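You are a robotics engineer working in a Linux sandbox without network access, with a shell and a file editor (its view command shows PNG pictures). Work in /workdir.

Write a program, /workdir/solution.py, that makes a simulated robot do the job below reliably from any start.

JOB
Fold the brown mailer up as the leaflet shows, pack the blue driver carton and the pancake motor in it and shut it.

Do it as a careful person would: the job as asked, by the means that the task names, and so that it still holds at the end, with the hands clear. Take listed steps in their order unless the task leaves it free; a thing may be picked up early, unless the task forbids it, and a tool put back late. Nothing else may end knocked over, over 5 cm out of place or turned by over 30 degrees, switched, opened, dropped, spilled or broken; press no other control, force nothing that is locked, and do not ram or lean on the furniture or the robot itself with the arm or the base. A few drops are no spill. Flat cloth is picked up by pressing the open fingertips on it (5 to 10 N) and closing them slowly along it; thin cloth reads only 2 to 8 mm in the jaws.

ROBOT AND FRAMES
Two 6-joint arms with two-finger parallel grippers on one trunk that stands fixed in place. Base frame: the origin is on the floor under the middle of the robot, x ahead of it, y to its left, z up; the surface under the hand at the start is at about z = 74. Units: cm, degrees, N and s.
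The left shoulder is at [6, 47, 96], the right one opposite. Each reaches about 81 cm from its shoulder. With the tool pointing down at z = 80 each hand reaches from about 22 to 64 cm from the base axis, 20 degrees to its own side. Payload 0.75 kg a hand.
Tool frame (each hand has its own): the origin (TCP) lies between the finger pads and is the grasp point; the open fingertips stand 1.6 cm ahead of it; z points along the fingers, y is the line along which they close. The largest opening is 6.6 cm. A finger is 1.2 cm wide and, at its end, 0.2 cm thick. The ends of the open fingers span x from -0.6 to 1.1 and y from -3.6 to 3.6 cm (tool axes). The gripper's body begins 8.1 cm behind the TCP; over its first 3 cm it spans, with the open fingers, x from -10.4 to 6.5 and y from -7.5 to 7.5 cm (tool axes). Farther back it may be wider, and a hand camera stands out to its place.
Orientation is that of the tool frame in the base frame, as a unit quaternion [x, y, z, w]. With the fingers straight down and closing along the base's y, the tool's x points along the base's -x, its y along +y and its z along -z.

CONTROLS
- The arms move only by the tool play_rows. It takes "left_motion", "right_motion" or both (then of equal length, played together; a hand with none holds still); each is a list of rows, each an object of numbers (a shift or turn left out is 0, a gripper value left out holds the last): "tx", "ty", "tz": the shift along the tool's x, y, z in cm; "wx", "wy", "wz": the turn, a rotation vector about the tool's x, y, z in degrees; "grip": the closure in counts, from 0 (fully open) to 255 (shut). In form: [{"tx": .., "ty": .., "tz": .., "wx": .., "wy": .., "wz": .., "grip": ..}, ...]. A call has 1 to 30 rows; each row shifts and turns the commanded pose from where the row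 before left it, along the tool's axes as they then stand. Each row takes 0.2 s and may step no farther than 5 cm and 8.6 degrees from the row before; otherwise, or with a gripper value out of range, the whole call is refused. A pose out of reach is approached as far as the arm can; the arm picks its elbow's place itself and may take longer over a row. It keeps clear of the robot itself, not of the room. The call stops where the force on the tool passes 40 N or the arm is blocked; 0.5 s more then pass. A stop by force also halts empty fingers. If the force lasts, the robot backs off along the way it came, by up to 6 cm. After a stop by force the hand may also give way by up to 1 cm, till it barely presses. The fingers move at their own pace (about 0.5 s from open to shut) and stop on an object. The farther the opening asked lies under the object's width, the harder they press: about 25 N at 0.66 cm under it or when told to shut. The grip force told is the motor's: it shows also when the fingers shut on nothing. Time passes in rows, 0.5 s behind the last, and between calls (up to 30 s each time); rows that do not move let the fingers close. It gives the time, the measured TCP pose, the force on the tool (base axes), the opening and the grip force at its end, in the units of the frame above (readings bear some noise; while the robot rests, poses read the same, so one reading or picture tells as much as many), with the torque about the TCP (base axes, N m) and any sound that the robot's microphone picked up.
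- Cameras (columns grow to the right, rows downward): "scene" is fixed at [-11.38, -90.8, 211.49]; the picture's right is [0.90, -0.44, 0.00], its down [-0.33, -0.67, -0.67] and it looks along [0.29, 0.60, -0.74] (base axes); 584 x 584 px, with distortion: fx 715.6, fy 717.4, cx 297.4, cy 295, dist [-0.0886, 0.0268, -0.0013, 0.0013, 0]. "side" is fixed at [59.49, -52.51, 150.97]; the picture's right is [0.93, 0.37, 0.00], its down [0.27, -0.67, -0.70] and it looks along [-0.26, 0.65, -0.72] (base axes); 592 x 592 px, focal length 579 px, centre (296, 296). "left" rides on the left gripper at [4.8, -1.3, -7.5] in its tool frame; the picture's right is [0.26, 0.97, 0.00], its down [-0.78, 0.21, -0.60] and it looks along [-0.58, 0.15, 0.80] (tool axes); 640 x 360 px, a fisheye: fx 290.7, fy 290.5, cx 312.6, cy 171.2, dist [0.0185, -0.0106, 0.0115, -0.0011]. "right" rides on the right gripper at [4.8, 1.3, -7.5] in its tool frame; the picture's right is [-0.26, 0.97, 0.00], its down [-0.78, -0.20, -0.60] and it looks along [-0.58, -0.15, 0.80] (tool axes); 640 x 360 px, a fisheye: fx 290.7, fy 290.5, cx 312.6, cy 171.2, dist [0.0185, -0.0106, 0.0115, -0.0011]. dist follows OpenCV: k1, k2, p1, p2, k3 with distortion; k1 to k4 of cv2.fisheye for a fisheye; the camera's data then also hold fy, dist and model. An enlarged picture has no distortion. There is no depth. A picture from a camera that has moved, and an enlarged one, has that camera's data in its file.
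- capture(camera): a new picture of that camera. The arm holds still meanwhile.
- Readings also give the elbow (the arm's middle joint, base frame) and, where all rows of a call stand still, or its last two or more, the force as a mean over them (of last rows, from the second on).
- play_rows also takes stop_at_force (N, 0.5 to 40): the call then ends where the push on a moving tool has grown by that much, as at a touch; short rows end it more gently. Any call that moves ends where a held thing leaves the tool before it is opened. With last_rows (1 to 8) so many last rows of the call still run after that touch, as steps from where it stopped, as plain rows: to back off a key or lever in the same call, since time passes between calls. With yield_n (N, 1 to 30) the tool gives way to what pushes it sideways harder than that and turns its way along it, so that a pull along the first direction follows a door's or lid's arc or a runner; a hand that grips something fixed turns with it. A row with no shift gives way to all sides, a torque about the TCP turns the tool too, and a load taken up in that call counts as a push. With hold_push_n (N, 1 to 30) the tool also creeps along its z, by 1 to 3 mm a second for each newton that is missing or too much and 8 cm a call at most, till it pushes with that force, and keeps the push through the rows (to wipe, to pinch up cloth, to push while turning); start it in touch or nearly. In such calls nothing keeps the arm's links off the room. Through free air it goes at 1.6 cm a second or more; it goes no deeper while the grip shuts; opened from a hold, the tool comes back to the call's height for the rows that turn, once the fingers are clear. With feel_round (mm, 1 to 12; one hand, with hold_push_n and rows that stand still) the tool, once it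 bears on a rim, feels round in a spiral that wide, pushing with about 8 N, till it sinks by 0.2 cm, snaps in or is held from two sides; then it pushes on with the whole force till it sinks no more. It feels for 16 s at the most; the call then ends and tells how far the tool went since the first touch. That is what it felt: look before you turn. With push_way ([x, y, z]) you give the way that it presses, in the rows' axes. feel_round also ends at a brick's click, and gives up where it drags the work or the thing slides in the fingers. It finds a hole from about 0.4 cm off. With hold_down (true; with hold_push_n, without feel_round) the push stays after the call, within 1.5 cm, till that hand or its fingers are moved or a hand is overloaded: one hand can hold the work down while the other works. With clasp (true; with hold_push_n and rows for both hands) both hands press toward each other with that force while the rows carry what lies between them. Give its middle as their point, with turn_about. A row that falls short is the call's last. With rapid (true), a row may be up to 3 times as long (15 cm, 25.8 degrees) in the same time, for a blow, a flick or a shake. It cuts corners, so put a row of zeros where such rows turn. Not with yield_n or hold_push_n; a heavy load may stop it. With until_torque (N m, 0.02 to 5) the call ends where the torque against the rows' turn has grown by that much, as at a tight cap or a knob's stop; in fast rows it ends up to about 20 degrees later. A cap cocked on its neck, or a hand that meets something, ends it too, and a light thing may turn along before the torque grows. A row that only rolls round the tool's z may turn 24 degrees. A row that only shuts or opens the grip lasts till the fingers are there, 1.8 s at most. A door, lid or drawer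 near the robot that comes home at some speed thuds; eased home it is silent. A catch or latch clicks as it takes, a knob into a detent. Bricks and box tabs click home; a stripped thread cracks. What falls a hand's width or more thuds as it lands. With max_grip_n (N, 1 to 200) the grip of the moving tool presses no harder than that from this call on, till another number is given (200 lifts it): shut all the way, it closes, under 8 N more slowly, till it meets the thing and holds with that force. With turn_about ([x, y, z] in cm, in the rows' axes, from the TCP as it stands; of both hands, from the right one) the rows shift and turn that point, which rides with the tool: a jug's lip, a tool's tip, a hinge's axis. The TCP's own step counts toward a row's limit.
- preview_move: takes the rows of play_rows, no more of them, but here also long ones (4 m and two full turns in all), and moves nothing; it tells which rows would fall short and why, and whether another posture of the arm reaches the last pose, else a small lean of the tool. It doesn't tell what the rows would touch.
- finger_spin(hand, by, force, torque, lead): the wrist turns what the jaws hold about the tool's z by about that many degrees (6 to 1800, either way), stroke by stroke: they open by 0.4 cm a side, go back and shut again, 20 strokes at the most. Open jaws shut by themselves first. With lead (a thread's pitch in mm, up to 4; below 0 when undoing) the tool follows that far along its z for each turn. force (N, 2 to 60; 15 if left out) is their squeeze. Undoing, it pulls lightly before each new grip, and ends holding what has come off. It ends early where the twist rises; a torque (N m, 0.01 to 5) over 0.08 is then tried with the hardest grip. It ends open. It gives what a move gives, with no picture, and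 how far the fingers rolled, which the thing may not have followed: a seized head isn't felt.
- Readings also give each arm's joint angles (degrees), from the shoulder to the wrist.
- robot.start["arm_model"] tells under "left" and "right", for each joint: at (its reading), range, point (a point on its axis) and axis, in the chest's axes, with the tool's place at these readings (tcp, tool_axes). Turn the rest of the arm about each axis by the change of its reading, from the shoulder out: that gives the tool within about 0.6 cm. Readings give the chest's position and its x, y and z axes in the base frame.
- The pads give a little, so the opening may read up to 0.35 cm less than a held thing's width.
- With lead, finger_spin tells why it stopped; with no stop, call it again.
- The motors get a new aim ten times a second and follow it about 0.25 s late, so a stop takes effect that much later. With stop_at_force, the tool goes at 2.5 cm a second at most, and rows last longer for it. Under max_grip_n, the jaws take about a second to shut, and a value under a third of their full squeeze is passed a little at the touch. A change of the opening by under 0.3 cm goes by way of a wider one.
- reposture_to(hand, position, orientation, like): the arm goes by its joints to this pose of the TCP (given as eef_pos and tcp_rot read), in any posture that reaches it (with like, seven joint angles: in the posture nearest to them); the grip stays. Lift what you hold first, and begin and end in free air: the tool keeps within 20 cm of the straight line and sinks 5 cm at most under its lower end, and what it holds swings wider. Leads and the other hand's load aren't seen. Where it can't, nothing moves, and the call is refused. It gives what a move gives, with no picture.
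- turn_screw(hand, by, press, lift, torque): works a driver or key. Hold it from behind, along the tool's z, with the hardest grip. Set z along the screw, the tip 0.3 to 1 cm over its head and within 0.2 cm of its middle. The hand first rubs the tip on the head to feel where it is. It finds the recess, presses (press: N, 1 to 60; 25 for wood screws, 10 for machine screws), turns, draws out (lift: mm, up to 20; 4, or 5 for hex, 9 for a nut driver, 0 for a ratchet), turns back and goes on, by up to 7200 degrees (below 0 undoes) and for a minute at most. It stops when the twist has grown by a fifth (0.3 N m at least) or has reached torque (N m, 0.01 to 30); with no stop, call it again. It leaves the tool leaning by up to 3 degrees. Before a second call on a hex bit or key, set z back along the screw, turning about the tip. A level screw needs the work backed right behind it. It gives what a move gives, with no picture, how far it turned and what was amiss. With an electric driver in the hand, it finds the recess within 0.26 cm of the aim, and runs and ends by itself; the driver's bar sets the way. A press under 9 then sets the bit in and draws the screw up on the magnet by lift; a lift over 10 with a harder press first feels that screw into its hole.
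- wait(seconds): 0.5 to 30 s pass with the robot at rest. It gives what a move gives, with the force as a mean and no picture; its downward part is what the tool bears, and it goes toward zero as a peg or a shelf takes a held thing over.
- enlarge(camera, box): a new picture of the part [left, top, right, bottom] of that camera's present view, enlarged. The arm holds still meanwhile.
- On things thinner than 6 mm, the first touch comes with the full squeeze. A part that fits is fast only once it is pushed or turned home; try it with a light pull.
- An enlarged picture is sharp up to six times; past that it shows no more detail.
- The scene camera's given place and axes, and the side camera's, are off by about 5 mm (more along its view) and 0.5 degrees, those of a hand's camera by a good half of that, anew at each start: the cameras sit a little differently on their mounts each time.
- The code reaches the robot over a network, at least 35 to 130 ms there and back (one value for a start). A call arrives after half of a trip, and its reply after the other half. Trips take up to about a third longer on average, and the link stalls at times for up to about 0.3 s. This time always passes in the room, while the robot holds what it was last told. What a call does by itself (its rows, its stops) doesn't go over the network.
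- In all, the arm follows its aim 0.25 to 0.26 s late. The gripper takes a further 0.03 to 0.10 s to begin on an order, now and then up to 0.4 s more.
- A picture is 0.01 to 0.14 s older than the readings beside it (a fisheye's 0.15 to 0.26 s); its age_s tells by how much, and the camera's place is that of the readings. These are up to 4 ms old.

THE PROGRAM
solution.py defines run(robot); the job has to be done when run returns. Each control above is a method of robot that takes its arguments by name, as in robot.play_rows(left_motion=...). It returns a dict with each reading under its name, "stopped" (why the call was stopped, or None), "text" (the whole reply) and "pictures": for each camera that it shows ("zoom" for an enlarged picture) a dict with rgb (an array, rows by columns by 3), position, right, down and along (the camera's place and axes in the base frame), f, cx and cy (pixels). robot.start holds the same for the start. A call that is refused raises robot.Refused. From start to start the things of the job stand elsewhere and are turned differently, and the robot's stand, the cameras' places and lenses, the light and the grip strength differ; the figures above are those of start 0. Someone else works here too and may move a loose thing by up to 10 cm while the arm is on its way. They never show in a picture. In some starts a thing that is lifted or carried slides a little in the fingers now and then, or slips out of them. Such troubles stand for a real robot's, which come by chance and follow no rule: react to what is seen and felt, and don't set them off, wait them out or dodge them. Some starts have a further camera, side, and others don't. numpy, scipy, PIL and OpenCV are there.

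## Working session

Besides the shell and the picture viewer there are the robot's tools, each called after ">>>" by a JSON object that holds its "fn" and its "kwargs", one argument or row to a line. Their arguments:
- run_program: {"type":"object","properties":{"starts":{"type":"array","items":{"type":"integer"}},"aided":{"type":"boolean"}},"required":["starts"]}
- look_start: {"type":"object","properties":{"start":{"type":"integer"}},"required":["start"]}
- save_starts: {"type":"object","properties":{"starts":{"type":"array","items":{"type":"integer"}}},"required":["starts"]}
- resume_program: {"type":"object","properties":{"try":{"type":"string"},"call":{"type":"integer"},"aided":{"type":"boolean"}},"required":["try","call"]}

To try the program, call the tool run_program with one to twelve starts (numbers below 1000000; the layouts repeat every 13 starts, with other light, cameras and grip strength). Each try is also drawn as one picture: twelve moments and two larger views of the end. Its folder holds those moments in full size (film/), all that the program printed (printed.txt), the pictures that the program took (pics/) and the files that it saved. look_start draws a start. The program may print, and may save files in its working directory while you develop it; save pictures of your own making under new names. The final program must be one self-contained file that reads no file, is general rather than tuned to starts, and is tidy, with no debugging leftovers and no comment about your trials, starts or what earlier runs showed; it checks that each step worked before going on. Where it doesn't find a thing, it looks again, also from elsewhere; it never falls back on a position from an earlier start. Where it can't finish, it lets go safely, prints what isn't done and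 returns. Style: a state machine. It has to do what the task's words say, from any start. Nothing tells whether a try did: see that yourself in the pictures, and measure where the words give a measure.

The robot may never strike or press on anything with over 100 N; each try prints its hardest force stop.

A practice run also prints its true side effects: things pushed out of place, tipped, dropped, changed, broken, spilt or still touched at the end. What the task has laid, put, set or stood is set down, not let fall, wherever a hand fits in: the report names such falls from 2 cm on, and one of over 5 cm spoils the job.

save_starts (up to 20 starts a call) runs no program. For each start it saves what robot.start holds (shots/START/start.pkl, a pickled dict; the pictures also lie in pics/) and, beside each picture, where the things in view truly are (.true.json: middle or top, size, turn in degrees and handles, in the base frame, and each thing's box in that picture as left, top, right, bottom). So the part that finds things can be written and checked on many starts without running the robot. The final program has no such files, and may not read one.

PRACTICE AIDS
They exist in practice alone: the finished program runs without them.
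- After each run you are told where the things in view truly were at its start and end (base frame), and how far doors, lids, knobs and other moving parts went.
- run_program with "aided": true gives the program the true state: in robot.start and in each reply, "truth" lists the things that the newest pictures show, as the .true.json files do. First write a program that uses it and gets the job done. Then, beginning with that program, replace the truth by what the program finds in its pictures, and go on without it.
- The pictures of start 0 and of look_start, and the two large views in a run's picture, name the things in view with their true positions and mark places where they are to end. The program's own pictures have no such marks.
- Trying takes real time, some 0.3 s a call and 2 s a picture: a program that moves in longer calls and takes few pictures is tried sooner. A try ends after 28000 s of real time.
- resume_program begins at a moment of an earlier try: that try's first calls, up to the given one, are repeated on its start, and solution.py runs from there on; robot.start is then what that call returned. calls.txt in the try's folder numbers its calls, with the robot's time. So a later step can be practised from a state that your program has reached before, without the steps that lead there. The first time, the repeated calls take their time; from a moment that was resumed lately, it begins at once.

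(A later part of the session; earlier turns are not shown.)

```bash
cd /workdir && head -c 29000 src/40_job.py
```

```text
# ---------------------------------------------------------------- the handwork

INSIDE = tilt(20, 8, 90)
CARRY = tilt(0, 8, 180)


class Hands(Eyes):
    """Each method makes one fold or move and leaves the hands free of it; the state machine looks and judges."""

    def press(self, hand, point, attitude, force, tip=TIP):
        """Set the tip down from just above the point and bear on it. Gives the height at which it stands."""
        self.go(hand, self.way(hand, point + 0.7 * UP, attitude, tip), 2, free=True)
        self.go(hand, [self.way(hand, point, attitude, tip), self.way(hand, point, attitude, tip, push=-force * UP)], 0.4, rest=1)
        self.show(f'pressed {self.where(hand, tip)}', (hand,))  #D
        return self.where(hand, tip)[2]

    def lift(self, hands, by):
        goals = {hand: self.arms[hand].goal for hand in hands}
        self.move({hand: [Way(goal.p + 0.3 * UP, goal.R), Way(goal.p + by * UP, goal.R)] for hand, goal in goals.items()}, 1.5, free=True)
        self.holder = None if self.holder in hands else self.holder

    def hold(self, hand, spot, attitude, brace=0, above=9):
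        """Pin the card to the table with shut fingertips, braced by brace newtons along u."""
        self.travel({hand: self.way(hand, vec(*spot, above), attitude, grip=SHUT)})
        self.press(hand, vec(*spot, CARD), attitude, 15)
        if brace:
            self.go(hand, self.way(hand, (*spot, CARD), attitude, push=(brace, 0, -15)))
        self.holder = hand

    def enter(self, hand):
        """Pin the floor between the standing walls."""
        self.travel({hand: self.way(hand, (-1.2, 24, 13), INSIDE, grip=SHUT)})
        self.hold(hand, (-1.2, 3.3), INSIDE, above=11)

    def leave(self):
        hand, self.holder = self.holder, None
        u, v, _ = self.where(hand)
        self.go(hand, [self.way(hand, point, INSIDE) for point in ((u, v, 0.8), (u, v, 10), (-1.2, 24, 13))], free=True)

    def back_off(self):
        """Draw both hands out along their fingers and raise them over the lid."""
        paths = {}
        for hand, arm in self.arms.items():
            p, R = arm.pose
            out = p - 9 * R[:, 2] * (p[2] < TABLE + 26)
            paths[hand] = [Way(p - 0.5 * R[:, 2], R), Way(out, R), Way(vec(*out[:2], max(out[2], TABLE + 27)), R)]
        self.holder = None
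        self.move(paths, 1.5, free=True, max_grip_n=200)

    def drag(self, place):
        """Slide the blank by fingertips pressed on both side flaps."""
        def both(*spots):
            return {hand: [self.way(hand, spot[hand], tilt(12, -3), grip=SHUT) for spot in spots] for hand in HANDS}

        def above(z):
            return dict.fromkeys(HANDS, vec(1.5, 19.5, CARD + z))

        self.travel(both(above(10)))
        self.move(both(above(0.7)), 2, free=True)
        self.move(both(above(0)), 0.4, rest=4, hold_push_n=6)
        stuck = {hand: vec(*self.where(hand)[:2], CARD) for hand in HANDS}
        start, steps = self.box.place, []
        for share in (0.25, 0.5, 0.75, 1):
            self.box.place = start + share * (place - start)
            steps.append(both(stuck))
        self.move({hand: [step[hand][0] for step in steps] for hand in HANDS}, 0.35, rest=2, hold_push_n=6)
        beyond = {hand: stuck[hand] + np.clip(stuck[hand] - self.where(hand), -1.5, 1.5) * (1, 1, 0) for hand in HANDS}
        self.show(f'dragged {beyond["left"]-stuck["left"]} {beyond["right"]-stuck["right"]}')  #D
        self.move(both(beyond, beyond, beyond, stuck), 0.2, hold_push_n=6)
        self.lift(HANDS, 6)

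    def hook(self, hand, pivot, axis, edge, heading, follow, force):
        """Start a flat flap by friction: a fingertip slides along the table into its edge, pushes on it and goes up.

        Gives the poses along the flap's arc, in which the hand turns with it for follow degrees.
        """
        pivot, outward, edge = vec(*pivot, 0), vec(cos(heading), sin(heading), 0), vec(*edge, 0)
        attitude, finger = turn(8 * np.cross(UP, outward)) @ tilt(spin=heading - 88), pad(WIDE)
        start = edge + 0.9 * outward

        def raised(angle, push, out=0):
            Q = turn(axis * angle)
            return self.way(hand, pivot + Q @ (edge + out * outward - pivot), turn(axis * min(angle, follow)) @ attitude, finger,
                            push=Q @ (min(1, angle / 15) * UP / 5 - outward) * push)

        self.travel({hand: self.way(hand, start + 5 * UP, attitude, finger, OPEN)})
        edge[2] = self.press(hand, start, attitude, 3, finger)
        self.go(hand, [self.way(hand, edge, attitude, finger, push=-down * UP - inward * outward)
                       for down, inward in ((4, 5), (4, 9), (12, 4), (7, force), (0, force))], 0.2)
        self.show(f'at edge {self.where(hand, finger)}', (hand,))  #D
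        edge[:2] += outward[:2] * np.clip((self.where(hand, finger) - edge) @ outward, -0.3, 0.6)
        self.go(hand, raised(np.degrees(2 / np.linalg.norm(np.cross(axis, edge - pivot))), force), 0.25)
        self.show(f'started {self.where(hand, finger)}', (hand,))  #D
        return raised

    def crease_back(self):
        """Bend the back wall a little, by the lid's wing, so that the lid stays off the table."""
        self.hold("right", (0, -0.5), tilt(25, 14), brace=3)
        raised = self.hook("left", (5.9, 0), PANELS["back"].axis, (22.65, 9.9), 19.5, 90, 8)
        self.go("left", [raised(a, 7) for a in (12, 18, 24, 29, 33)], 0.6, rest=12)
        self.show('top', ("left",))  #D
        self.go("left", [raised(24, 4), raised(14, 2), raised(10, 0, 1), raised(24, 0, 2)], 1.5, free=True)
        self.lift(["right"], 8)
        self.box.angles["back"] = 6

    def under_lid(self, angle, v=6.5, along=0):
        """The open left hand straddling the tuck's edge, on its way round the back wall's crease."""
        lean = [np.interp(angle, (0, 100, 150), ends) for ends in ((60, 60, 46), (0, 0, -28), (0, -80, -90))]
        point = vec(5.9 + 19.5 * cos(angle), v, 19.5 * sin(angle))
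        return self.way("left", point, tilt(*lean), pad(WIDE), OPEN, along * vec(-sin(angle), 0, cos(angle)))

    def lift_lid(self, top):
        """Bend the back wall by the lid from below, while the other hand pins the floor."""
        low = max(1.2, self.box.angles["back"] - 8)
        self.travel({"left": self.under_lid(low + 15, 15)})
        self.hold("right", (-1, 0), tilt(30, 8))
        self.go("left", [self.under_lid(low, 11), self.under_lid(low)], 1.5, free=True)
        self.go("left", [self.under_lid(a, along=1.3) for a in np.linspace(low + 10, top, 6)], 2, rest=10)
        self.go("left", [self.under_lid(a) for a in np.linspace(top - 10, 0.75 * top - 23, 4)], 2, free=True)
        self.box.angles["back"] = 0.65 * (top - 27)

    def deepen_back(self):
        self.lift_lid(51)
        self.go("left", [self.under_lid(10), self.under_lid(10, 13)], 2, free=True)
        self.lift(HANDS, 8)

    def raise_front(self):
        """Pressing the raised lid down rocks the blank's front off the table; a finger goes under and brings the wall round."""
        hand, finger = "right", pad(-WIDE)

        def arc(angle, r, along=0):
            attitude = tilt(np.interp(angle, (70, 150), (6, 28)), np.interp(angle, (0, 40, 100, 150), (20, 22, 10, 2)), -90)
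            return self.way(hand, vec(-5.9 - r * cos(angle), 7, r * sin(angle)), attitude, finger, OPEN, along * vec(sin(angle), 0, cos(angle)))

        bend, front = self.box.angles["back"], self.box.angles["front"]
        spot, attitude = vec(3, -3, CARD), tilt(40, -14)
        if front < 20:
            self.travel({hand: arc(15, 9), "left": self.way("left", (14, 2, 3 + 9 * sin(bend)), tilt(15, 5), grip=SHUT)})
            self.go("left", self.way("left", (14, 2, 1 + 8 * sin(bend)), tilt(15, 5)), free=True)
            self.go("left", [self.way("left", (14, 2, CARD), tilt(15, 5), push=-f * UP) for f in (0, 6)], 0.6)
            reach = 6.2 - 8.4 * sin(min(bend, 13) - 2.3)
            self.go(hand, [arc(3, 7.2), arc(3, reach)], 1, rest=1)
            self.show(f'under {self.where(hand, finger)}')  #D
            self.lift(["left"], 6)
            self.go("left", self.way("left", spot + 5 * UP, attitude))
            start = [arc(8, min(reach, 5.3), 3), arc(22, 5.1, 4), arc(40, 5.1, 4)]
        else:
            self.travel({hand: arc(front - 15, 10), "left": self.way("left", spot + 9 * UP, attitude, grip=SHUT)})
            start = [arc(front - 15, 5.2), arc(front, 5.2, 3)]
        self.go("left", self.way("left", spot + 1.5 * UP, attitude), free=True)
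        self.go("left", [self.way("left", spot, attitude, push=-8 * UP), self.way("left", spot, attitude, push=(-2, 0, -15))], 0.4)
        self.go(hand, start, 0.5)
        self.go(hand, [arc(a, 5.2, np.interp(a, (130, 150), (4.5, 10))) for a in np.linspace(max(55, front + 10), 153, 10)], 1)
        self.call("wait", seconds=5)
        self.show(f'bent {self.where(hand, finger)}')  #D
        self.go(hand, [arc(a, 5.2) for a in (140, 125, 110, 95, 80, 72)] + [arc(76, 11)], 1.2, free=True)
        self.lift(["left"], 8)
        self.box.angles.update({"front": 83, "left front ear": -25, "right front ear": -25})

    def pin_flap(self):
        self.hold("right", (0, 15), tilt(45))

    def raise_back(self):
        """Carry the lid over. The holding hand has to make room for it on the way."""
        hand, arc, bend = "left", self.under_lid, self.box.angles["back"]
        if bend < 25:
            self.lift_lid(66)
            self.lift(["right"], 2)
            self.go("right", self.way("right", (0, 15, 2), tilt(45)), free=True)
            self.press("right", vec(0, 15, CARD), tilt(45), 15)
            self.holder = "right"
        else:
            self.travel({hand: arc(bend + 7, 15)})
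            self.go(hand, [arc(bend - 8, 11), arc(bend - 8)], 1.5, free=True)
            self.pin_flap()
        self.go(hand, [arc(a, along=min(1.3, (a - 30) / 30)) for a in np.linspace(max(35, bend), 100, 7)], 2)
        self.go(hand, [arc(a, along=1.4) for a in np.linspace(110, 146, 5)], 2)
        self.call("wait", seconds=5)
        self.show('over')  #D
        self.go(hand, [arc(a) for a in np.linspace(135, 72, 7)] + [arc(72, 19)], 3, free=True)
        self.box.angles.update(back=76, lid=4)

    def overbend_back(self):
        """Press the back wall far over from behind, so that it springs back no farther than upright."""
        hand = "left"

        def arc(angle, force=0, r=5.4, v=2):
            lean = [np.interp(angle, (75, 100, 150), ends) for ends in ((25, 25, 10), (-56, -42, -20))]
            point = self.box.spot("back", 5.9 + r, v, -CARD / 2, back=angle)
            slope = np.interp(angle, (80, 135), (35, 80))
            return self.way(hand, point, tilt(*lean, -30), grip=SHUT, push=-force * vec(cos(slope), 0, sin(slope)))

        bend = self.box.angles["back"]
        if not self.holder:
            self.pin_flap()
        self.travel({hand: [self.way(hand, (6, 24, 20), tilt(25, -20, -40), grip=SHUT), arc(bend - 18, 0, 15, 20)]})
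        self.go(hand, [arc(bend - 18, 0, 15), arc(bend - 16)], 3, free=True)
        self.go(hand, [arc(a, f) for a, f in ((85, 1), (100, 3), (115, 4), (130, 6))], 0.6)
        self.go(hand, [arc(a, f) for a, f in ((140, 10), (152, 14))], 0.4)
        self.call("wait", seconds=5)
        self.show(f'over {self.where(hand)}')  #D
        self.go(hand, [arc(a, f) for a, f in ((140, 3), (125, 1), (110, 0), (95, 0), (72, 0))], 0.8)
        self.go(hand, [arc(65, 0, 15), arc(65, 0, 15, 20)], 3, free=True)
        self.travel({hand: self.way(hand, (6, 24, 20), tilt(25, -20, -40))})
        self.lift(["right"], 6)
        self.box.angles.update({"back": 84, "left back ear": -12, "right back ear": -12})

    def fold_ear(self, hand, wall):
        """Sweep an ear round with shut fingers, well past the square, so that it stays about square."""
        ear, m = f"left {wall} ear", 1 if wall == "back" else -1

        def arc(angle, along=0, reach=13.8, aside=0):
            point, ahead = (self.box.spot(ear, m * 9.6, reach, z, **{ear: angle}) for z in (-CARD, 1 - CARD))
            attitude = tilt(63, np.interp(angle, (0, 150), (-5, 15)), -72) if m > 0 else tilt(63, -12, -85)
            return self.way(hand, point + aside * vec(0, 1, 0.25), attitude, grip=SHUT, push=along * (ahead - point))

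        start = self.box.angles[f"{hand} {wall} ear"] - 22
        self.travel({hand: arc(start, aside=8)})
        self.go(hand, arc(start), 2, free=True)
        self.go(hand, [arc(a, 1.7) for a in np.linspace(start + 25, 152, 9)], 1)
        self.call("wait", seconds=4)
        self.show('bent')  #D
        self.go(hand, [arc(130), arc(105), arc(80), arc(72, aside=1), arc(72, aside=10)], 2, free=True)
        self.box.angles[f"{hand} {wall} ear"] = 86

    def crease_side(self, hand):
        """Bend the inner wall up a little, so that a finger can get under the side flap."""
        raised = self.hook(hand, (0, 16.48), vec(1, 0, 0), (0.4, 23.0), 90, 0, 12)
        self.go(hand, [raised(24, 12), raised(34, 12), raised(44, 11), raised(53, 10)], 0.25, rest=8)
        self.show('top', (hand,))  #D
        self.go(hand, [raised(42, 8), raised(30, 4), raised(28, 0, 1), raised(35, 0, 6)], 0.6, free=True)
        self.box.angles[hand + " inner"] = 24

    def square(self, hand, wall):
        """Nudge a wall upright again from outside, the back one by the lid's wing: folding its ears has opened it."""
        m, r, v, attitude, over = (1, 13.3, 12, tilt(70, -15), 96) if wall == "back" else (-1, 4.5, 8.4, tilt(50), 90)

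        def arc(angle, v=v):
            return self.way(hand, (m * (6.5 + r * cos(angle)), v, r * sin(angle)), attitude, grip=SHUT)

        start, station = min(65, self.box.angles[wall] - 18), self.way(hand, (m * 9, 21, 9), attitude, grip=SHUT)
        self.travel({hand: station})
        self.go(hand, [arc(start, v + 5), arc(start)], 3, free=True)
        self.go(hand, [arc(start + 15), arc(over)], r / 8, rest=2)
        self.go(hand, [arc(80), arc(65)], r / 10)
        self.go(hand, [arc(60, v + 5), station], 3, free=True)
        self.box.angles[wall] = 87

    def claw(self, hand, v, z, out=62, gap=3.2, down=0, inward=0):
        """The hand that works on a side wall from outside; v and z place its outer finger."""
        return self.way(hand, (0.6, v, z), tilt(out, 6), pad(-gap), closure(gap), vec(0, -inward, -down))

    def roll_side(self, hand):
        """One hand raises the side flap and backs it, the other rolls the inner wall down till its tabs click."""
        roller = other(hand)

        def outside(*pose, **push):
            return self.claw(hand, *pose, **push)

        def inside(v, z, outward=0, down=0):
            return self.way(roller, (-0.9, -v, z), tilt(29, 9, 90), TIP + (0.5, 0, 0), push=(0, -outward, -down))

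        self.travel({hand: outside(26, 10, 50, 0)})
        self.go(hand, [outside(24, 1.6, 50, 0), outside(21.5, 1.2, 50, 0)], 2, free=True)
        self.go(hand, [outside(18.7, 1.4, 50, 0), outside(17.4, 3.6, 55, 0), outside(15.9, 5.9, 58, 0), outside(13.3, 7.9), outside(10, 9),
                       outside(7.6, 8.6), outside(8.2, 7.3, down=5)], 0.8)
        self.peek('up')  #D
        self.holder = None
        self.go(roller, [self.way(roller, (-1.2, 3.3, z), INSIDE) for z in (0.6, 4)] + [inside(0, 10), inside(6.2, 9.8)], 2, free=True)
        self.move({hand: [outside(8.2, 7.3, down=5), outside(8.2, 7, down=8), outside(8.3, 6.9, down=8, inward=2),
                          outside(8.3, 6.9, down=8, inward=5), outside(8.3, 6.9, down=5, inward=8)],
                   roller: [inside(6.2, 6.5, 0, 3), inside(6.3, 4.8, 1, 3), inside(7.2, 3.1, 2, 3), inside(8.3, 2.1, 5, 3), inside(9, 1.5, 8, 3)]},
                  0.4, rest=3)
        self.move({hand: outside(8.3, 6.9, down=3, inward=5), roller: inside(9, 0.75, 6, 15)}, 0.3, rest=3)
        self.peek('rolled')  #D
        self.go(hand, [outside(8.6, 7.8), outside(11, 9), outside(11, 9, gap=0)], 1.5)
        self.seat_side(hand)
        self.go(roller, [inside(8.4, 1), inside(6.5, 2), inside(2, 9), self.way(roller, (-1.2, 4, 13), INSIDE), self.way(roller, (-1.2, 24, 14), INSIDE)], 2, free=True)
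        self.box.angles.update({hand + " outer": 90, hand + " top": 93, hand + " inner": 86, hand + " front ear": 90, hand + " back ear": 90})

    def seat_side(self, hand):
        """Press on the wall's top, which drives the tabs into the floor."""
        self.go(hand, self.claw(hand, 8.6, 8, 58, 0), 1.5, free=True)
        self.go(hand, [self.claw(hand, 8.6, 6.8, 58, 0, down) for down in (10, 26)], 0.4, rest=10)
        self.show('seated')  #D
        self.go(hand, [self.claw(hand, v, z, 58, 0) for v, z in ((8.6, 7.2), (10, 9), (22, 11))], 2, free=True)

    def pick(self, thing, place):
        """Take a close look at the thing, grip it across its width and raise it a little."""
        hand = thing.hand
        for _ in range(4):
            seen = find(self.downward(hand, place, 25), thing)
            print("hover", thing.name, place, seen)  #D
            if seen is not None and np.linalg.norm(seen[:2] - place[:2]) < 3.5:
                break
            place = self.search(thing) if seen is None else seen
        else:
            raise Trouble(f"the {thing.name} isn't seen from close by")
        R = rz(seen[2] + 180) @ CARRY

        def over(z, grip=None):
            return Way(vec(*seen[:2], TABLE + z) - R @ TIP, R, grip)

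        self.travel({hand: over(4, OPEN)})
        self.go(hand, over(0.4), 1.2, rest=1)
        if self.arms[hand].pose[0][2] > over(1.1).p[2]:
            raise Trouble(f"a finger came down on the {thing.name}")
        self.go(hand, over(0.4, SHUT), rest=4, max_grip_n=20)
        self.check_grip(thing, False)
        self.go(hand, over(2.4), 1, free=True, carrying=True)
        self.check_grip(thing)

    def check_grip(self, thing, lifted=True):
        arm = self.arms[thing.hand]
        print("gap", arm.gap)  #D
        if not -0.6 < arm.gap - thing.width < 0.3:
            if arm.gap > 1 and lifted:
                self.go(thing.hand, Way(vec(*arm.goal.p[:2], TABLE + 2.1), arm.goal.R), 1)
            self.go(thing.hand, arm.goal._replace(grip=OPEN), rest=2)
            raise Trouble(f"the {thing.name} isn't held well")

    def put_aside(self, thing, at):
        hand, R = thing.hand, rz(180) @ CARRY
        self.go(hand, [Way(vec(*at, TABLE + z) - R @ TIP, R) for z in (2.4, 0.4)], 2, carrying=True)
        self.go(hand, self.arms[hand].goal._replace(grip=OPEN), rest=2)
        self.go(hand, Way(self.arms[hand].goal.p + 10 * UP, R), free=True, max_grip_n=200)

    def put_in(self, thing):
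        """Set the thing down in this hand's half of the mailer."""
        hand = thing.hand

        def at(v, z, grip=None):
            return self.way(hand, (-0.4, v, z), CARRY, grip=grip)

        self.travel({hand: at(24, 3)}, carrying=True)
        self.check_grip(thing)
        self.go(hand, [at(17, 9), at(3.2, 9)], 3, free=True, carrying=True)
        self.go(hand, at(3.2, CARD + 0.45), 1.5, carrying=True)
        self.show(f'down {self.arms[hand].gap}', (hand,))  #D
        self.go(hand, at(3.2, CARD + 0.45, closure(thing.width + 0.8)), rest=3)
        self.go(hand, [at(3.2, 3), at(3.2, 9.5), at(24, 12)], 3, free=True, max_grip_n=200)

    def on_lid(self, v, ahead, r=8.0):
        """The point r up the lid and ahead of its middle plane."""
        return self.box.spot("lid", 12.23 + r, v, ahead)

    def straddle(self, hand, first, second, attitude):
        """The pose with one pad's end at the first point and the other plumb with the second, leaning like attitude."""
        z, span = attitude[:, 2], second - first
        span[2] = -span[:2] @ z[:2] / z[2]
        y = unit(span) * np.sign(span @ attitude[:, 1])
        gap = min(WIDE, np.linalg.norm(span))
        return self.way(hand, first + unit(span) * gap / 2, np.column_stack([np.cross(y, z), y, z]), grip=closure(gap))

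    def turn_wings(self):
        """Both hands at once: one finger backs the lid from the front while the other brings the wing round."""
        def turning(hand, angle, up=0):
            v, ahead, back = (np.interp(angle, (0, 60, 108), ends) for ends in ((7.0, 6.4, 5.2), (0.7, 0.8, 0.7), (25, 33, 33)))
            second = self.box.spot("left wing", 20.23, 12.7, np.interp(angle, (0, 80), (-1.3, -0.6)), left_wing=angle)
            pose = self.straddle(hand, self.on_lid(v, ahead + max(0, -angle / 25)), second, tilt(10, back, 20))
            return pose._replace(p=pose.p + up * UP)

        def both(*steps):
            return {hand: [turning(hand, *step) for step in steps] for hand in HANDS}

        self.travel({hand: self.way(hand, (-1, 22, 26), tilt(0, 20, -15), grip=OPEN) for hand in HANDS})
        self.move(both((-18, 11), (-18,)), 2, free=True)
        self.move(both((0,), (20,), (40,), (60,), (80,), (95,), (108,)), 0.6)
        self.call("wait", seconds=3)
        self.peek('turned')  #D
        self.move(both((90,), (70,), (50,), (35,), (35, 11)), 1.5, free=True)
        self.box.angles.update({hand + " wing": 56 for hand in HANDS})

    def pinch_wings(self):
        """Squeeze each wing far over against the lid, so that it springs back no farther than square."""
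        def pinching(hand, angle, out=0):
            second = self.box.spot("left wing", 19.5, 12.7, np.interp(angle, (90, 150), (-0.6, -0.15)), left_wing=angle) + out * vec(0, 1, 0.6)
            first = vec(self.on_lid(0, np.interp(angle, (90, 120), (-0.8, -0.15)), 7.3)[0], *second[1:])
            return self.straddle(hand, first, second, tilt(45, 0, 90))

        def both(*steps):
            return {hand: [pinching(hand, *step) for step in steps] for hand in HANDS}

        start = min(58, *(self.box.angles[hand + " wing"] - 12 for hand in HANDS))
        self.travel(both((start, 12)))
        self.move(both((start,)), 2, free=True)
        self.move(both((70,), (90,), (110,), (130,), (145,), (160,)), 0.6)
        self.call("wait", seconds=5)
        self.peek('pinched')  #D
        self.move(both((140,), (120,), (100,), (85,), (80, 14)), 1.5, free=True)
        self.box.angles.update({hand + " wing": 92 for hand in HANDS})

    def behind(self, hand, off=0, v=5.5, force=0):
        """Shut fingertips behind the back wall, so that the mailer can't slide away."""
        return self.way(hand, self.box.spot("back", 11, v, -0.5 - off), tilt(48, -32), grip=SHUT, push=(-force, 0, 0))

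    def lid_hands(self):
        """The hand that works on the lid, and the one that backs the mailer."""
        hand = HANDS[int(self.box.place[1] < 0)]
        return hand, other(hand)

    def crease_tuck(self):
        """Pinch the tuck from above and turn it about its crease."""
        hand, stop = self.lid_hands()
        upright, start = self.box.angles["back"] + self.box.angles["lid"] - 90, self.box.angles["tuck"]

        def turned(angle, gap=0, push=0, off=0):
            point = self.box.spot("tuck", 23.65 + 1.2, -3.5, tuck=angle)
            return self.way(hand, point, ry(-angle - upright) @ tilt(22, 0, -90), grip=closure(gap), push=(push, 0, -push / 2), off=off)

        self.travel({stop: self.behind(stop, 2, 22)})
        self.travel({hand: turned(start, 4, off=8)})
        self.move({hand: turned(start, 4), stop: [self.behind(stop, 1.5), self.behind(stop)]}, 2, free=True)
        self.go(hand, turned(start), rest=3)
        self.move({hand: [turned(a, push=3) for a in np.linspace(start + 15, 98, 6)], stop: self.behind(stop, force=2)}, 1)
        self.call("wait", seconds=4)
        self.peek('turned')  #D
        self.move({hand: [turned(75, push=2), turned(52)], stop: self.behind(stop)}, 1.5)
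        self.go(hand, [turned(52, 3), turned(50, 3, off=1), turned(50, 3, off=8)], 1.5, free=True)
        self.go(stop, [self.behind(stop, 2), self.behind(stop, 2, 22)], free=True)
        self.box.angles["tuck"] = 51

    def tuck_in(self):
        """Straddle the tuck's crease, squeeze the tuck in and carry the lid over till the tuck is behind the front wall."""
        (hand, stop), v = self.lid_hands(), -3.5

        def corner(lid, tuck, down=0, inward=0, up=0):
            attitude = tilt(np.interp(lid, (10, 50), (26, 18)), np.interp(lid, (5, 60), (0, 25)), -90)
            front = self.box.spot("tuck", 23.65 + np.interp(tuck, (70, 105), (4.3, 3.6)), v, -0.25, lid=lid, tuck=tuck)
            crease, below = (self.box.spot("lid", 23.65, v, z, lid=lid) for z in (-0.15, 0.85))
            across, below = attitude[:, 1], below - crease
            gap = (crease - front) @ below / (across @ below) + np.interp(tuck, (80, 100, 113), (0.8, 0, -0.4))
            return self.way(hand, front + across * gap / 2 + up * UP, attitude, grip=closure(min(WIDE, gap)), push=(inward, 0, -down))

        def on_top(lid, down):
            point = self.box.spot("lid", 19.7, v, -0.15, lid=lid)
            return self.way(hand, point, tilt(18, np.interp(lid, (66, 90), (25, 12)), -90), pad(WIDE), OPEN, -down * UP)

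        lid, tuck = self.box.angles["lid"], self.box.angles["tuck"]
        self.travel({stop: self.behind(stop, 2, 22)})
        self.travel({hand: corner(lid, tuck, up=5)})
        self.move({hand: corner(lid, tuck, up=1), stop: [self.behind(stop, 1.5), self.behind(stop)]}, 2, free=True)
        self.move({hand: [corner(max(lid + ahead, least), *step) for ahead, least, *step in
                          ((4, 0, 70, 3, 1), (8, 0, 88, 4, 1), (8, 28, 98, 3, 1), (8, 40, 104, 3, 2))], stop: self.behind(stop, 0, 4.5, 1.5)}, 0.5)
        self.peek('40')  #D
        self.box.angles["back"] = 90
        self.move({hand: [corner(*step) for step in ((48, 110, 3, 2), (54, 113, 2, 3), (62, 113, 3, 2), (70, 113, 4, 2))],
                   stop: self.behind(stop, 0, 4.5, 2.3)}, 0.5, rest=1)
        self.peek('70')  #D
        self.move({hand: [on_top(71, 4), on_top(74, 4)], stop: self.behind(stop, 1.5)}, 0.2)
        self.go(hand, on_top(81, 6), 0.4, rest=2)
        self.show('80')  #D
        self.go(stop, self.behind(stop, 2, 22), free=True)
        self.lift([hand], 10)
        self.box.angles.update(lid=80, tuck=95)

    def press_lid(self):
        hand = self.lid_hands()[0]

        def on_top(lid, force=0, up=0):
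            return self.way(hand, self.box.spot("lid", 21.8, 0, -0.15, lid=lid) + up * UP, tilt(18, 10, -90), grip=SHUT, push=-force * UP)

        lid = self.box.angles["lid"]
        self.travel({hand: on_top(lid, up=5)})
        self.go(hand, on_top(lid, up=1), 2, free=True)
        self.go(hand, [on_top(lid, 3), on_top(87, 8), on_top(91, 13)], 0.4, rest=10)
        self.show('lid')  #D
        self.lift([hand], 10)
        self.box.angles.update(lid=90, tuck=89)
```

```bash
cd /workdir && tail -c +29001 src/40_job.py; cat dev/dbg.py dev/b.sh dev/o.sh dev/res.py dev/v.py dev/x1.py dev/mock.py dev/m.py
```

```text
LONG={'front wall':'front','back wall':'back','lid':'lid','tuck flap':'tuck'}
for s_ in HANDS:
    for a_,b_ in (('front ear','front ear'),('back ear','back ear'),('outer wall','outer'),('wall top','top'),('inner wall','inner'),('lid wing','wing')): LONG[s_+' '+a_]=s_+' '+b_
SHORT={n:(n[0].upper()+''.join(w[0] for w in n.split()[1:]) if n not in('lid','tuck') else n) for n in HINGES}
PEEK=True; OVERRIDE=True; RESUME=None; UNTIL=None; STRICT=False
def pack_view(v): return ({**v.shot,'rgb':cv2.imencode('.png',v.shot['rgb'])[1]},v.eye,v.axes)
class Dev(Job):
    def __init__(s,robot):
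        s.T={}; s.n=0; s.A={}; s.moving=set(); robot.job=s; s.gauge=None; s.t0=time.time(); s.points=[]; s.looks=0; s.seen={}
        Job.__init__(s,robot); s.note(robot.start)
    def note(s,r):
        s.fresh={t['name'].replace('brown mailer ',''):t for t in r.get('truth',[])}; s.T.update(s.fresh); s.t=r.get('time_s',getattr(s,'t',0))
        if r.get('pictures'): s.seen.update({LONG[n]:t['now'] for n,t in s.fresh.items() if 'now' in t}); s.A.update(s.seen)
    def call(s,name,**k):
        if name not in('capture','enlarge'): s.seen={}
        r=Job.call(s,name,**k); s.n+=1; s.note(r)
        if r['stopped']: print('STOP',s.n,r['stopped'][:150])
        for l in r['text'].split('\n'):
            if 'sound' in l or 'click' in l or 'thud' in l or 'short' in l or 'heard' in l: print('   NOTE',s.n,l[:200])
        return r
    def move(s,*a,**k):
        s.swinging=k.get('swing',False); return Job.move(s,*a,**k)
    def show(s,tag,hs=HANDS):
        print(f'[{s.n} {s.t:.0f}s] {tag}',*[f'| {h[0]} e={s.arms[h].pose[0]-s.arms[h].goal[0]} F={s.arms[h].force.round().astype(int)}' for h in hs])
    def true_place(s):
        m=s.T['brown mailer']; p=vec(*m['centre'][:2],m['yaw']+90)
        if s.gauge is None: s.gauge=s.box.place.copy(),p
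        e,t=s.gauge; return vec(*(e[:2]+(rz(e[2]-t[2])@vec(*(p-t)[:2],0))[:2]),p[2]+e[2]-t[2])
    def truth(s):
        if 'brown mailer' not in s.T: return ''
        return f"{s.true_place()} t{s.T['brown mailer']['tilt']} "+' '.join(f'{SHORT[n]}={a:.0f}' for n,a in s.seen.items() if abs(a)>1.5)
    def peek(s,tag):
        if PEEK and not MOCK: s.overview(s.box.point(2,0,7),17)
        s.show(tag+' '+s.truth())
    def learn_arms(s):
        Job.learn_arms(s)
        if 'brown mailer' in s.T: s.true_place()
    def sighting(s,hand):
        s.last=Job.sighting(s,hand); return s.last
    def dump_last(s,thing,place):
        print('inspect',thing.name,place); s.looks+=1; pickle.dump(dict(views=[pack_view(s.last.view)],thing=thing.name,box=(s.box.place,s.box.angles)),open(f'thing{s.looks:02d}.pkl','wb'))
    def track(s,views,box,loose):
        t0=time.time(); b=track(views,box,loose); s.looks+=1; aided='brown mailer' in s.T
        if aided and not {'lid','back','tuck'}<=set(s.seen) and s.tries['creasing the back wall']: s.overview(s.box.point(*s.box.spot('lid',21,0)),9)
        pickle.dump(dict(views=[pack_view(v) for v in views],prior=(box.place,box.angles),loose=loose,est=(b.place,b.angles),true=(s.true_place(),dict(s.seen)) if aided else None,what=s.what),open(f'look{s.looks:02d}.pkl','wb'))
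        ag=agreement(views,b); err={n:b.angles[n]-a for n,a in s.seen.items()}
        print(f'[{s.n} {s.t:.0f}s {time.time()-s.t0:.0f}r] LOOK{s.looks} {b.place} d{b.place-box.place} err{b.place-s.true_place() if aided else ""} fit {ag[0]:.0f}/{ag[1]:.0f}/{ag[2]:.0f}',
              ' '.join(f'{SHORT[n]}={b.angles[n]:.0f}'+(f'({err[n]:+.0f})' if abs(err.get(n,0))>1.5 else '') for n in HINGES if n in loose or abs(err.get(n,0))>2.5))
        if aided and OVERRIDE and (np.abs((b.place-s.true_place())/(.5,.5,2)).max()>1 or any(abs(e)>(4 if n=='back' else 10) for n,e in err.items())):
            print('OVERRIDE',s.truth()); b=Mailer(*s.true_place(),{**b.angles,**s.seen})
        return b
    def fits(s,views,box):
        ok=Job.fits(views,box)
        if not ok and OVERRIDE and s.gauge: print('would not fit',agreement(views,box)); return True
        return ok
    what=''
    def attempt(s,what,most=4):
        s.what=what
        if STRICT and what.startswith('getting over'): raise GiveUp('strict')
        if UNTIL and what.startswith(UNTIL): raise GiveUp('until')
        Job.attempt(s,what,most)
    def checkpoint(s,state):
        if MOCK: return
        s.points.append(dict(n=s.n+(RESUME['n'] if RESUME else 0),state=state.__name__,box=(s.box.place.tolist(),{k:float(v) for k,v in s.box.angles.items()}),holder=s.holder,tries=dict(s.tries),clicked=list(s.clicked),places={t.name:p.tolist() for t,p in s.places.items()},
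            fix=[a.tolist() for a in s.scene_fix],gauge=s.gauge and [a.tolist() for a in s.gauge],
            arms={h:{k:(getattr(a,k).tolist() if k!='command' else [c.tolist() for c in a.command]) for k in('cal','lag','cov','way','run','command','q_goal','push')} for h,a in s.arms.items()}))
        pickle.dump(s.points,open('points.pkl','wb'))
    def calibrate(s):
        if not RESUME: return Job.calibrate(s)
        R=RESUME; s.box=Mailer(*R['box'][0],R['box'][1]); s.holder=R['holder']; s.tries=Counter(R['tries']); s.clicked=set(R['clicked']); s.places={t:np.array(R['places'][t.name]) for t in(MOTOR,CARTON) if t.name in R['places']}
        s.scene_fix=tuple(map(np.array,R['fix'])); s.gauge=R['gauge'] and tuple(map(np.array,R['gauge']))
        for h,a in s.arms.items():
            for k,v in R['arms'][h].items(): setattr(a,k,np.array(v) if k!='command' else tuple(map(np.array,v)))
        s.scene=View(s.call('capture',camera='scene')['pictures']['scene'])
        if s.tries['placing the blank']: s.look({'front':(0,100),'back':(0,100)})
        return getattr(s,R['state'])
def run(robot):
    job=Dev(robot)
    try: job.work(); print('DONE',job.t,round(time.time()-job.t0),job.truth())
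    except GiveUp as reason: print('GAVE UP',reason,job.t,round(time.time()-job.t0))
#!/bin/bash
# dev build; extra python lines as arguments
cd /workdir; cat src/00_head.py dev/pre.py src/10_arm.py src/20_mailer.py src/3*.py src/4*.py dev/dbg.py > solution.py; for l in "$@"; do echo "$l" >> solution.py; done
#!/bin/bash
cd /workdir; d=$(ls -d runs/* | tail -1); cat $d/out.txt; tail -5 $d/printed.txt; python3 dev/m.py - "${1:--}" ${2:-400}; date +%T
import sys,pickle,glob
run=glob.glob(f'/workdir/runs/{sys.argv[1]}*')[0]; P=pickle.load(open(run+'/points.pkl','rb'))
if len(sys.argv)<3: print([(p['n'],p['state']) for p in P]); sys.exit()
p=[p for p in P if p['n']==int(sys.argv[2])][-1]
import numpy as np
print('RESUME='+repr(p).replace('np.float64','float'))
import pickle,json,time,glob,sys
for f in ('00_head','10_arm','20_mailer','30_sight','35_eyes'): exec(compile(open(f'/workdir/src/{f}.py').read(),f,'exec'))
from PIL import Image
np.set_printoptions(precision=2,suppress=True,linewidth=200)
def overlay(view,box,S=1,reach=.45,im=None):
    im=cv2.resize(view.shot['rgb'],None,fx=S,fy=S,interpolation=cv2.INTER_CUBIC) if im is None else im
    e=Shape(box).edges(view.eye); o,c,k,_=match(view,e,reach)
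    a,b=view.project(e.point-.3*e.along),view.project(e.point+.3*e.along)
    for i in range(len(a)):
        col=(255,0,0) if c[i]<.25 and k[i]>.5 else (255,0,255) if c[i]<.25 else (0,255,0) if e.free[i] else (0,200,255)
        if max(abs(a[i]).max(),abs(b[i]).max())<3000: cv2.line(im,*[tuple((((q+.5)*S-.5)*16).astype(int)) for q in (a[i],b[i])],col,1,cv2.LINE_AA,4)
    return im
def montage(ims,C,path='/workdir/pics/a.png',w=None):
    if w: ims=[cv2.resize(i,None,fx=w/max(i.shape),fy=w/max(i.shape),interpolation=cv2.INTER_AREA) for i in ims]
    H,W=max(i.shape[0] for i in ims),max(i.shape[1] for i in ims); out=np.zeros((H*((len(ims)-1)//C+1),W*C,3),np.uint8)
    for n,i in enumerate(ims): out[n//C*H:n//C*H+i.shape[0],n%C*W:n%C*W+i.shape[1]]=i
    Image.fromarray(out).save(path)
def trial(s,hand,pivot,axis,edge,heading,follow,n,lift,angles,lean=8,spin=90,sg=1,rest=10):
    pivot,outward,edge=vec(*pivot,0),vec(cos(heading),sin(heading),0),vec(*edge,0)
    attitude,finger=turn(lean*np.cross(UP,outward))@tilt(spin=wrap(heading-sg*spin)),pad(sg*WIDE)
    start=edge+0.8*outward
    def raised(angle,out=0,push=n):
        Q=turn(axis*angle)
        return s.way(hand,pivot+Q@(edge+out*outward-pivot),turn(axis*min(angle,follow))@attitude,finger,push=Q@(min(1,angle/15)*UP*lift-outward)*push)
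    s.travel({hand:s.way(hand,start+5*UP,attitude,finger,OPEN)})
    show=s.show; s.show=lambda *a:0; edge[2]=s.press(hand,start,attitude,3,finger); s.show=show
    line=f'{hand} {heading} n {n} z0 {edge[2]:.2f} at'
    for down,inward in((4,5),(4,9),(13,4),(8,n),(0,n)):
        s.go(hand,s.way(hand,edge,attitude,finger,push=-down*UP-inward*outward),0.2); w=s.where(hand,finger)-edge; line+=f' ({w@outward:.2f} {w[2]:.2f})'
    M=np.diag([1,SIGN[hand],1])
    for a in angles:
        s.go(hand,raised(a),0.4,rest=rest*(a==angles[-1])); e=M@s.box.axes.T@(s.arms[hand].pose[0]-s.arms[hand].goal.p); Q=turn(axis*a); d=-e@(Q@outward); line+=f' {a}:{d:.1f}/{e@Q@UP:.1f}'
        if d>1: break
    else:
        s.peek('top'); s.go(hand,[raised(a*.7,0,n/2),raised(a*.5,0,2),raised(a*.45,1,0)],1)
    print(line); s.go(hand,[raised(a*.6,2,0)],free=True); s.lift([hand],6)
def xp(s):
    s.hold("left", (0, 0), tilt(35, -10), brace=-3)
    trial(s,'right',(-5.9,0),PANELS['front'].axis,(-12.19,3),180,0,18,.3,(2,8,15,22,30,38,46,54),sg=-1,rest=10)
    trial(s,'right',(0,16.48),vec(1,0,0),(0.4,23),90,0,12,.25,(2,8,15,22,30,38,46,54))
    s.lift(['left'],8)
    s.hold("right", (0, -0.5), tilt(25, 14), brace=3)
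    trial(s,'left',(0,16.48),vec(1,0,0),(0.4,23),90,0,12,.25,(2,8,15,22,30,38,46,54))
    trial(s,'left',(5.9,0),PANELS['back'].axis,(22.65,9.9),19.5,42,7,.3,(1,6,12,18,24,30,34))
    s.lift(['right'],8)
    s.look({'back':(0,40),'lid':(0,40),'front':(0,60),'left inner':(0,60),'right inner':(0,60)})
    print(s.truth())
    raise GiveUp('x')
Dev.front_wall=xp
exec(open('/workdir/dev/geo.py').read())
class Mock:
    class Refused(Exception): pass
    def __init__(s):
        s.q={'left':vec(16,9.4,79.6,0,91.9,16),'right':vec(30,20,79.6,0,80,30)}; s.gap={h:6.6 for h in HANDS}; s.t=0; s.job=None; s.start=s.reply(); s.n=0
    def reply(s):
        r=dict(stopped=None,text='',time_s=s.t,pictures={})
        for h in HANDS:
            p,R=forward(h,s.q[h]); r.update({h+'_eef_pos':p,h+'_tcp_rot':Rotation.from_matrix(R).as_quat(),h+'_joint angles':np.insert(s.q[h],2,0),h+'_finger_gap':s.gap[h],h+'_wrist_force':[0,0,0]})
        return r
    def wait(s,seconds): s.t+=seconds; s.n+=1; return s.reply()
    def play_rows(s,left_motion=None,right_motion=None,**k):
        s.n+=1; M={h:m for h,m in zip(HANDS,(left_motion,right_motion)) if m}; W={}
        def low(key,v,lim):
            if v<lim: W[key]=min(W.get(key,99),v)
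        for i in range(len(next(iter(M.values())))):
            for h,m in M.items():
                r=m[i]; p,R=forward(h,s.q[h]); p,R=p+R@vec(r['tx'],r['ty'],r['tz']),R@turn((r['wx'],r['wy'],r['wz']))
                q=inverse(h,p,R,s.q[h]); low(h[0]+' -jointstep',-np.abs(q-s.q[h]).max(),-13); s.q[h]=q
                if 'grip' in r: s.gap[h]=6.6*(1-r['grip']/255)
                low(h[0]+' q5',abs(q[4]),16); low(h[0]+' reach',60.6-np.linalg.norm(p-20*R[:,2]-shoulder(h)),2.5)
                for j in range(6): low(f'{h[0]} limit{j+1}',min(q[j]-LIMITS[0,j],LIMITS[1,j]-q[j]),4)
            if i%2 and i<len(next(iter(M.values())))-1: continue
            P={h:parts(h,s.q[h],s.gap[h]) for h in HANDS}
            for h in M:
                if not s.job.what.startswith(('moving','packing')): X=np.vstack(list(P[h].values())); LOW.append(X[X[:,2]<76.8][::3])
                for n,X in P[h].items():
                    if n!='tips': low(f'{h[0]} {n}-table',X[:,2].min()-74,1)
                    low(f'{h[0]} {n}-stand',np.hypot(np.maximum(0,X[:,0]-17.2),np.maximum(0,X[:,2]-84.5)).min(),1.0)
                    strict=getattr(s.job,'swinging',False)
                    if s.job and s.job.box and (n!='tips' or strict) and X[:,2].min()<100:
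                        for pn,d in panel_dist(X,s.job.box).items():
                            if strict or pn not in s.job.moving: low(f'{h[0]} {n}-{pn}',d,1.5 if strict else .7)
            A,B=[np.vstack(list(P[h].values())) for h in HANDS]; low('hands',cKDTree(A).query(B,distance_upper_bound=3)[0].min(),2)
        s.t+=.2*(i+1)+.7
        import traceback; fr=[f for f in traceback.extract_stack() if f.name not in('call','move','play_rows','go','<module>','run','travel','play','g','work','_ears')][-2:]
        if W or '-v' in sys.argv: builtins.print(s.n,'/'.join(f'{f.name}:{f.lineno}' for f in fr),*[s.q[h].round().astype(int) for h in M],'; '.join(f'{k} {v:.1f}' for k,v in W.items()))
        return s.reply()
Arm.trail=lambda s,q: np.zeros((6,11)); SOFTNESS=0; MOCK=True
E=lambda k,d:eval(os.environ.get(k,d)); MPLACE=E('P','34,8,0'); DW=vec(*E('DW','0,0,0')); DS=vec(*E('DS','0,0,0')); WORK_PLACE=WORK_PLACE+DW; SQUARE_PLACE=SQUARE_PLACE+DS
POS={MOTOR:vec(*E('M','35,-22'),0),CARTON:vec(*E('C','35,35,-20'))}; LOW=[]
class V: view=None; eye=vec(0,0,0)
def _learn(s): s.box=Mailer(*MPLACE)
def _look(s,loose=None): s.moving=set(); s.travel({hand: s.lookout(hand) for hand in HANDS if hand != s.holder})
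Dev.learn_arms=_learn; Dev.look=_look; Dev.sighting=lambda s,h:V; Dev.overview=lambda *a:V; Dev.check_grip=lambda *a:0; Dev.dump_last=lambda *a:0
find=lambda v,t:POS[t]
def wrapm(name,moving,after=None):
    f=getattr(Job,name)
    def g(s,*a):
        s.moving={m.replace('#',a[0]).replace('@',a[-1]) if a and isinstance(a[0],str) else m for m in moving}; f(s,*a)
        if after: after(s,*a)
    setattr(Dev,name,g)
LID=['lid','tuck','left wing','right wing']
wrapm('put_aside',[],lambda s,t,at:POS.update({t:vec(*at,0)})); wrapm('put_in',[],lambda s,t:POS.update({t:s.box.place+(0,3*SIGN[t.hand],0)}))
wrapm('crease_back',['back']+LID); wrapm('raise_front',['front','left front ear','right front ear','lid','back']); wrapm('raise_back',['back']+LID); wrapm('overbend_back',['back']+LID)
wrapm('fold_ear',['# @ ear']); wrapm('crease_side',['# inner']); wrapm('square',['@','# @ ear']+LID); wrapm('roll_side',['# inner','# top','# outer'],lambda s,h:setattr(s,'heard','click'))
for n in('turn_wings','pinch_wings','crease_tuck','tuck_in','press_lid'): wrapm(n,LID)
def _ears(s,hand,wall):
    s.moving={f'{hand} {wall} ear'}; Job.fold_ear(s,hand,wall); s.box.angles[wall]=76
Dev.fold_ear=_ears
r=Mock(); run(r); builtins.print('time',round(r.t),'calls',r.n); pickle.dump(np.vstack(LOW),open('/tmp/low.pkl','wb'))
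import sys,glob
from PIL import Image, ImageDraw
run=sorted(glob.glob('/workdir/runs/*'))[-1] if sys.argv[1]=='-' else glob.glob(f'/workdir/runs/{sys.argv[1]}*')[0]
fs=[f for f in sorted(glob.glob(run+'/pics/*.png')) if not f.split('/')[-1].startswith('000')]
if len(sys.argv)>2 and sys.argv[2]!='-': fs=eval('fs['+sys.argv[2]+']')
S=int(sys.argv[3]) if len(sys.argv)>3 else 400
C=min(len(fs),max(1,1600//S)); W=Image.new('RGB',(C*S,((len(fs)-1)//C+1)*S))
for i,f in enumerate(fs):
    im=Image.open(f).convert('RGB'); im.thumbnail((S,S)); ImageDraw.Draw(im).text((3,3),f.split('/')[-1][:-4],fill=(255,0,0)); W.paste(im,((i%C)*S,(i//C)*S))
W.save('/workdir/pics/a.png'); print(run,len(fs))
```

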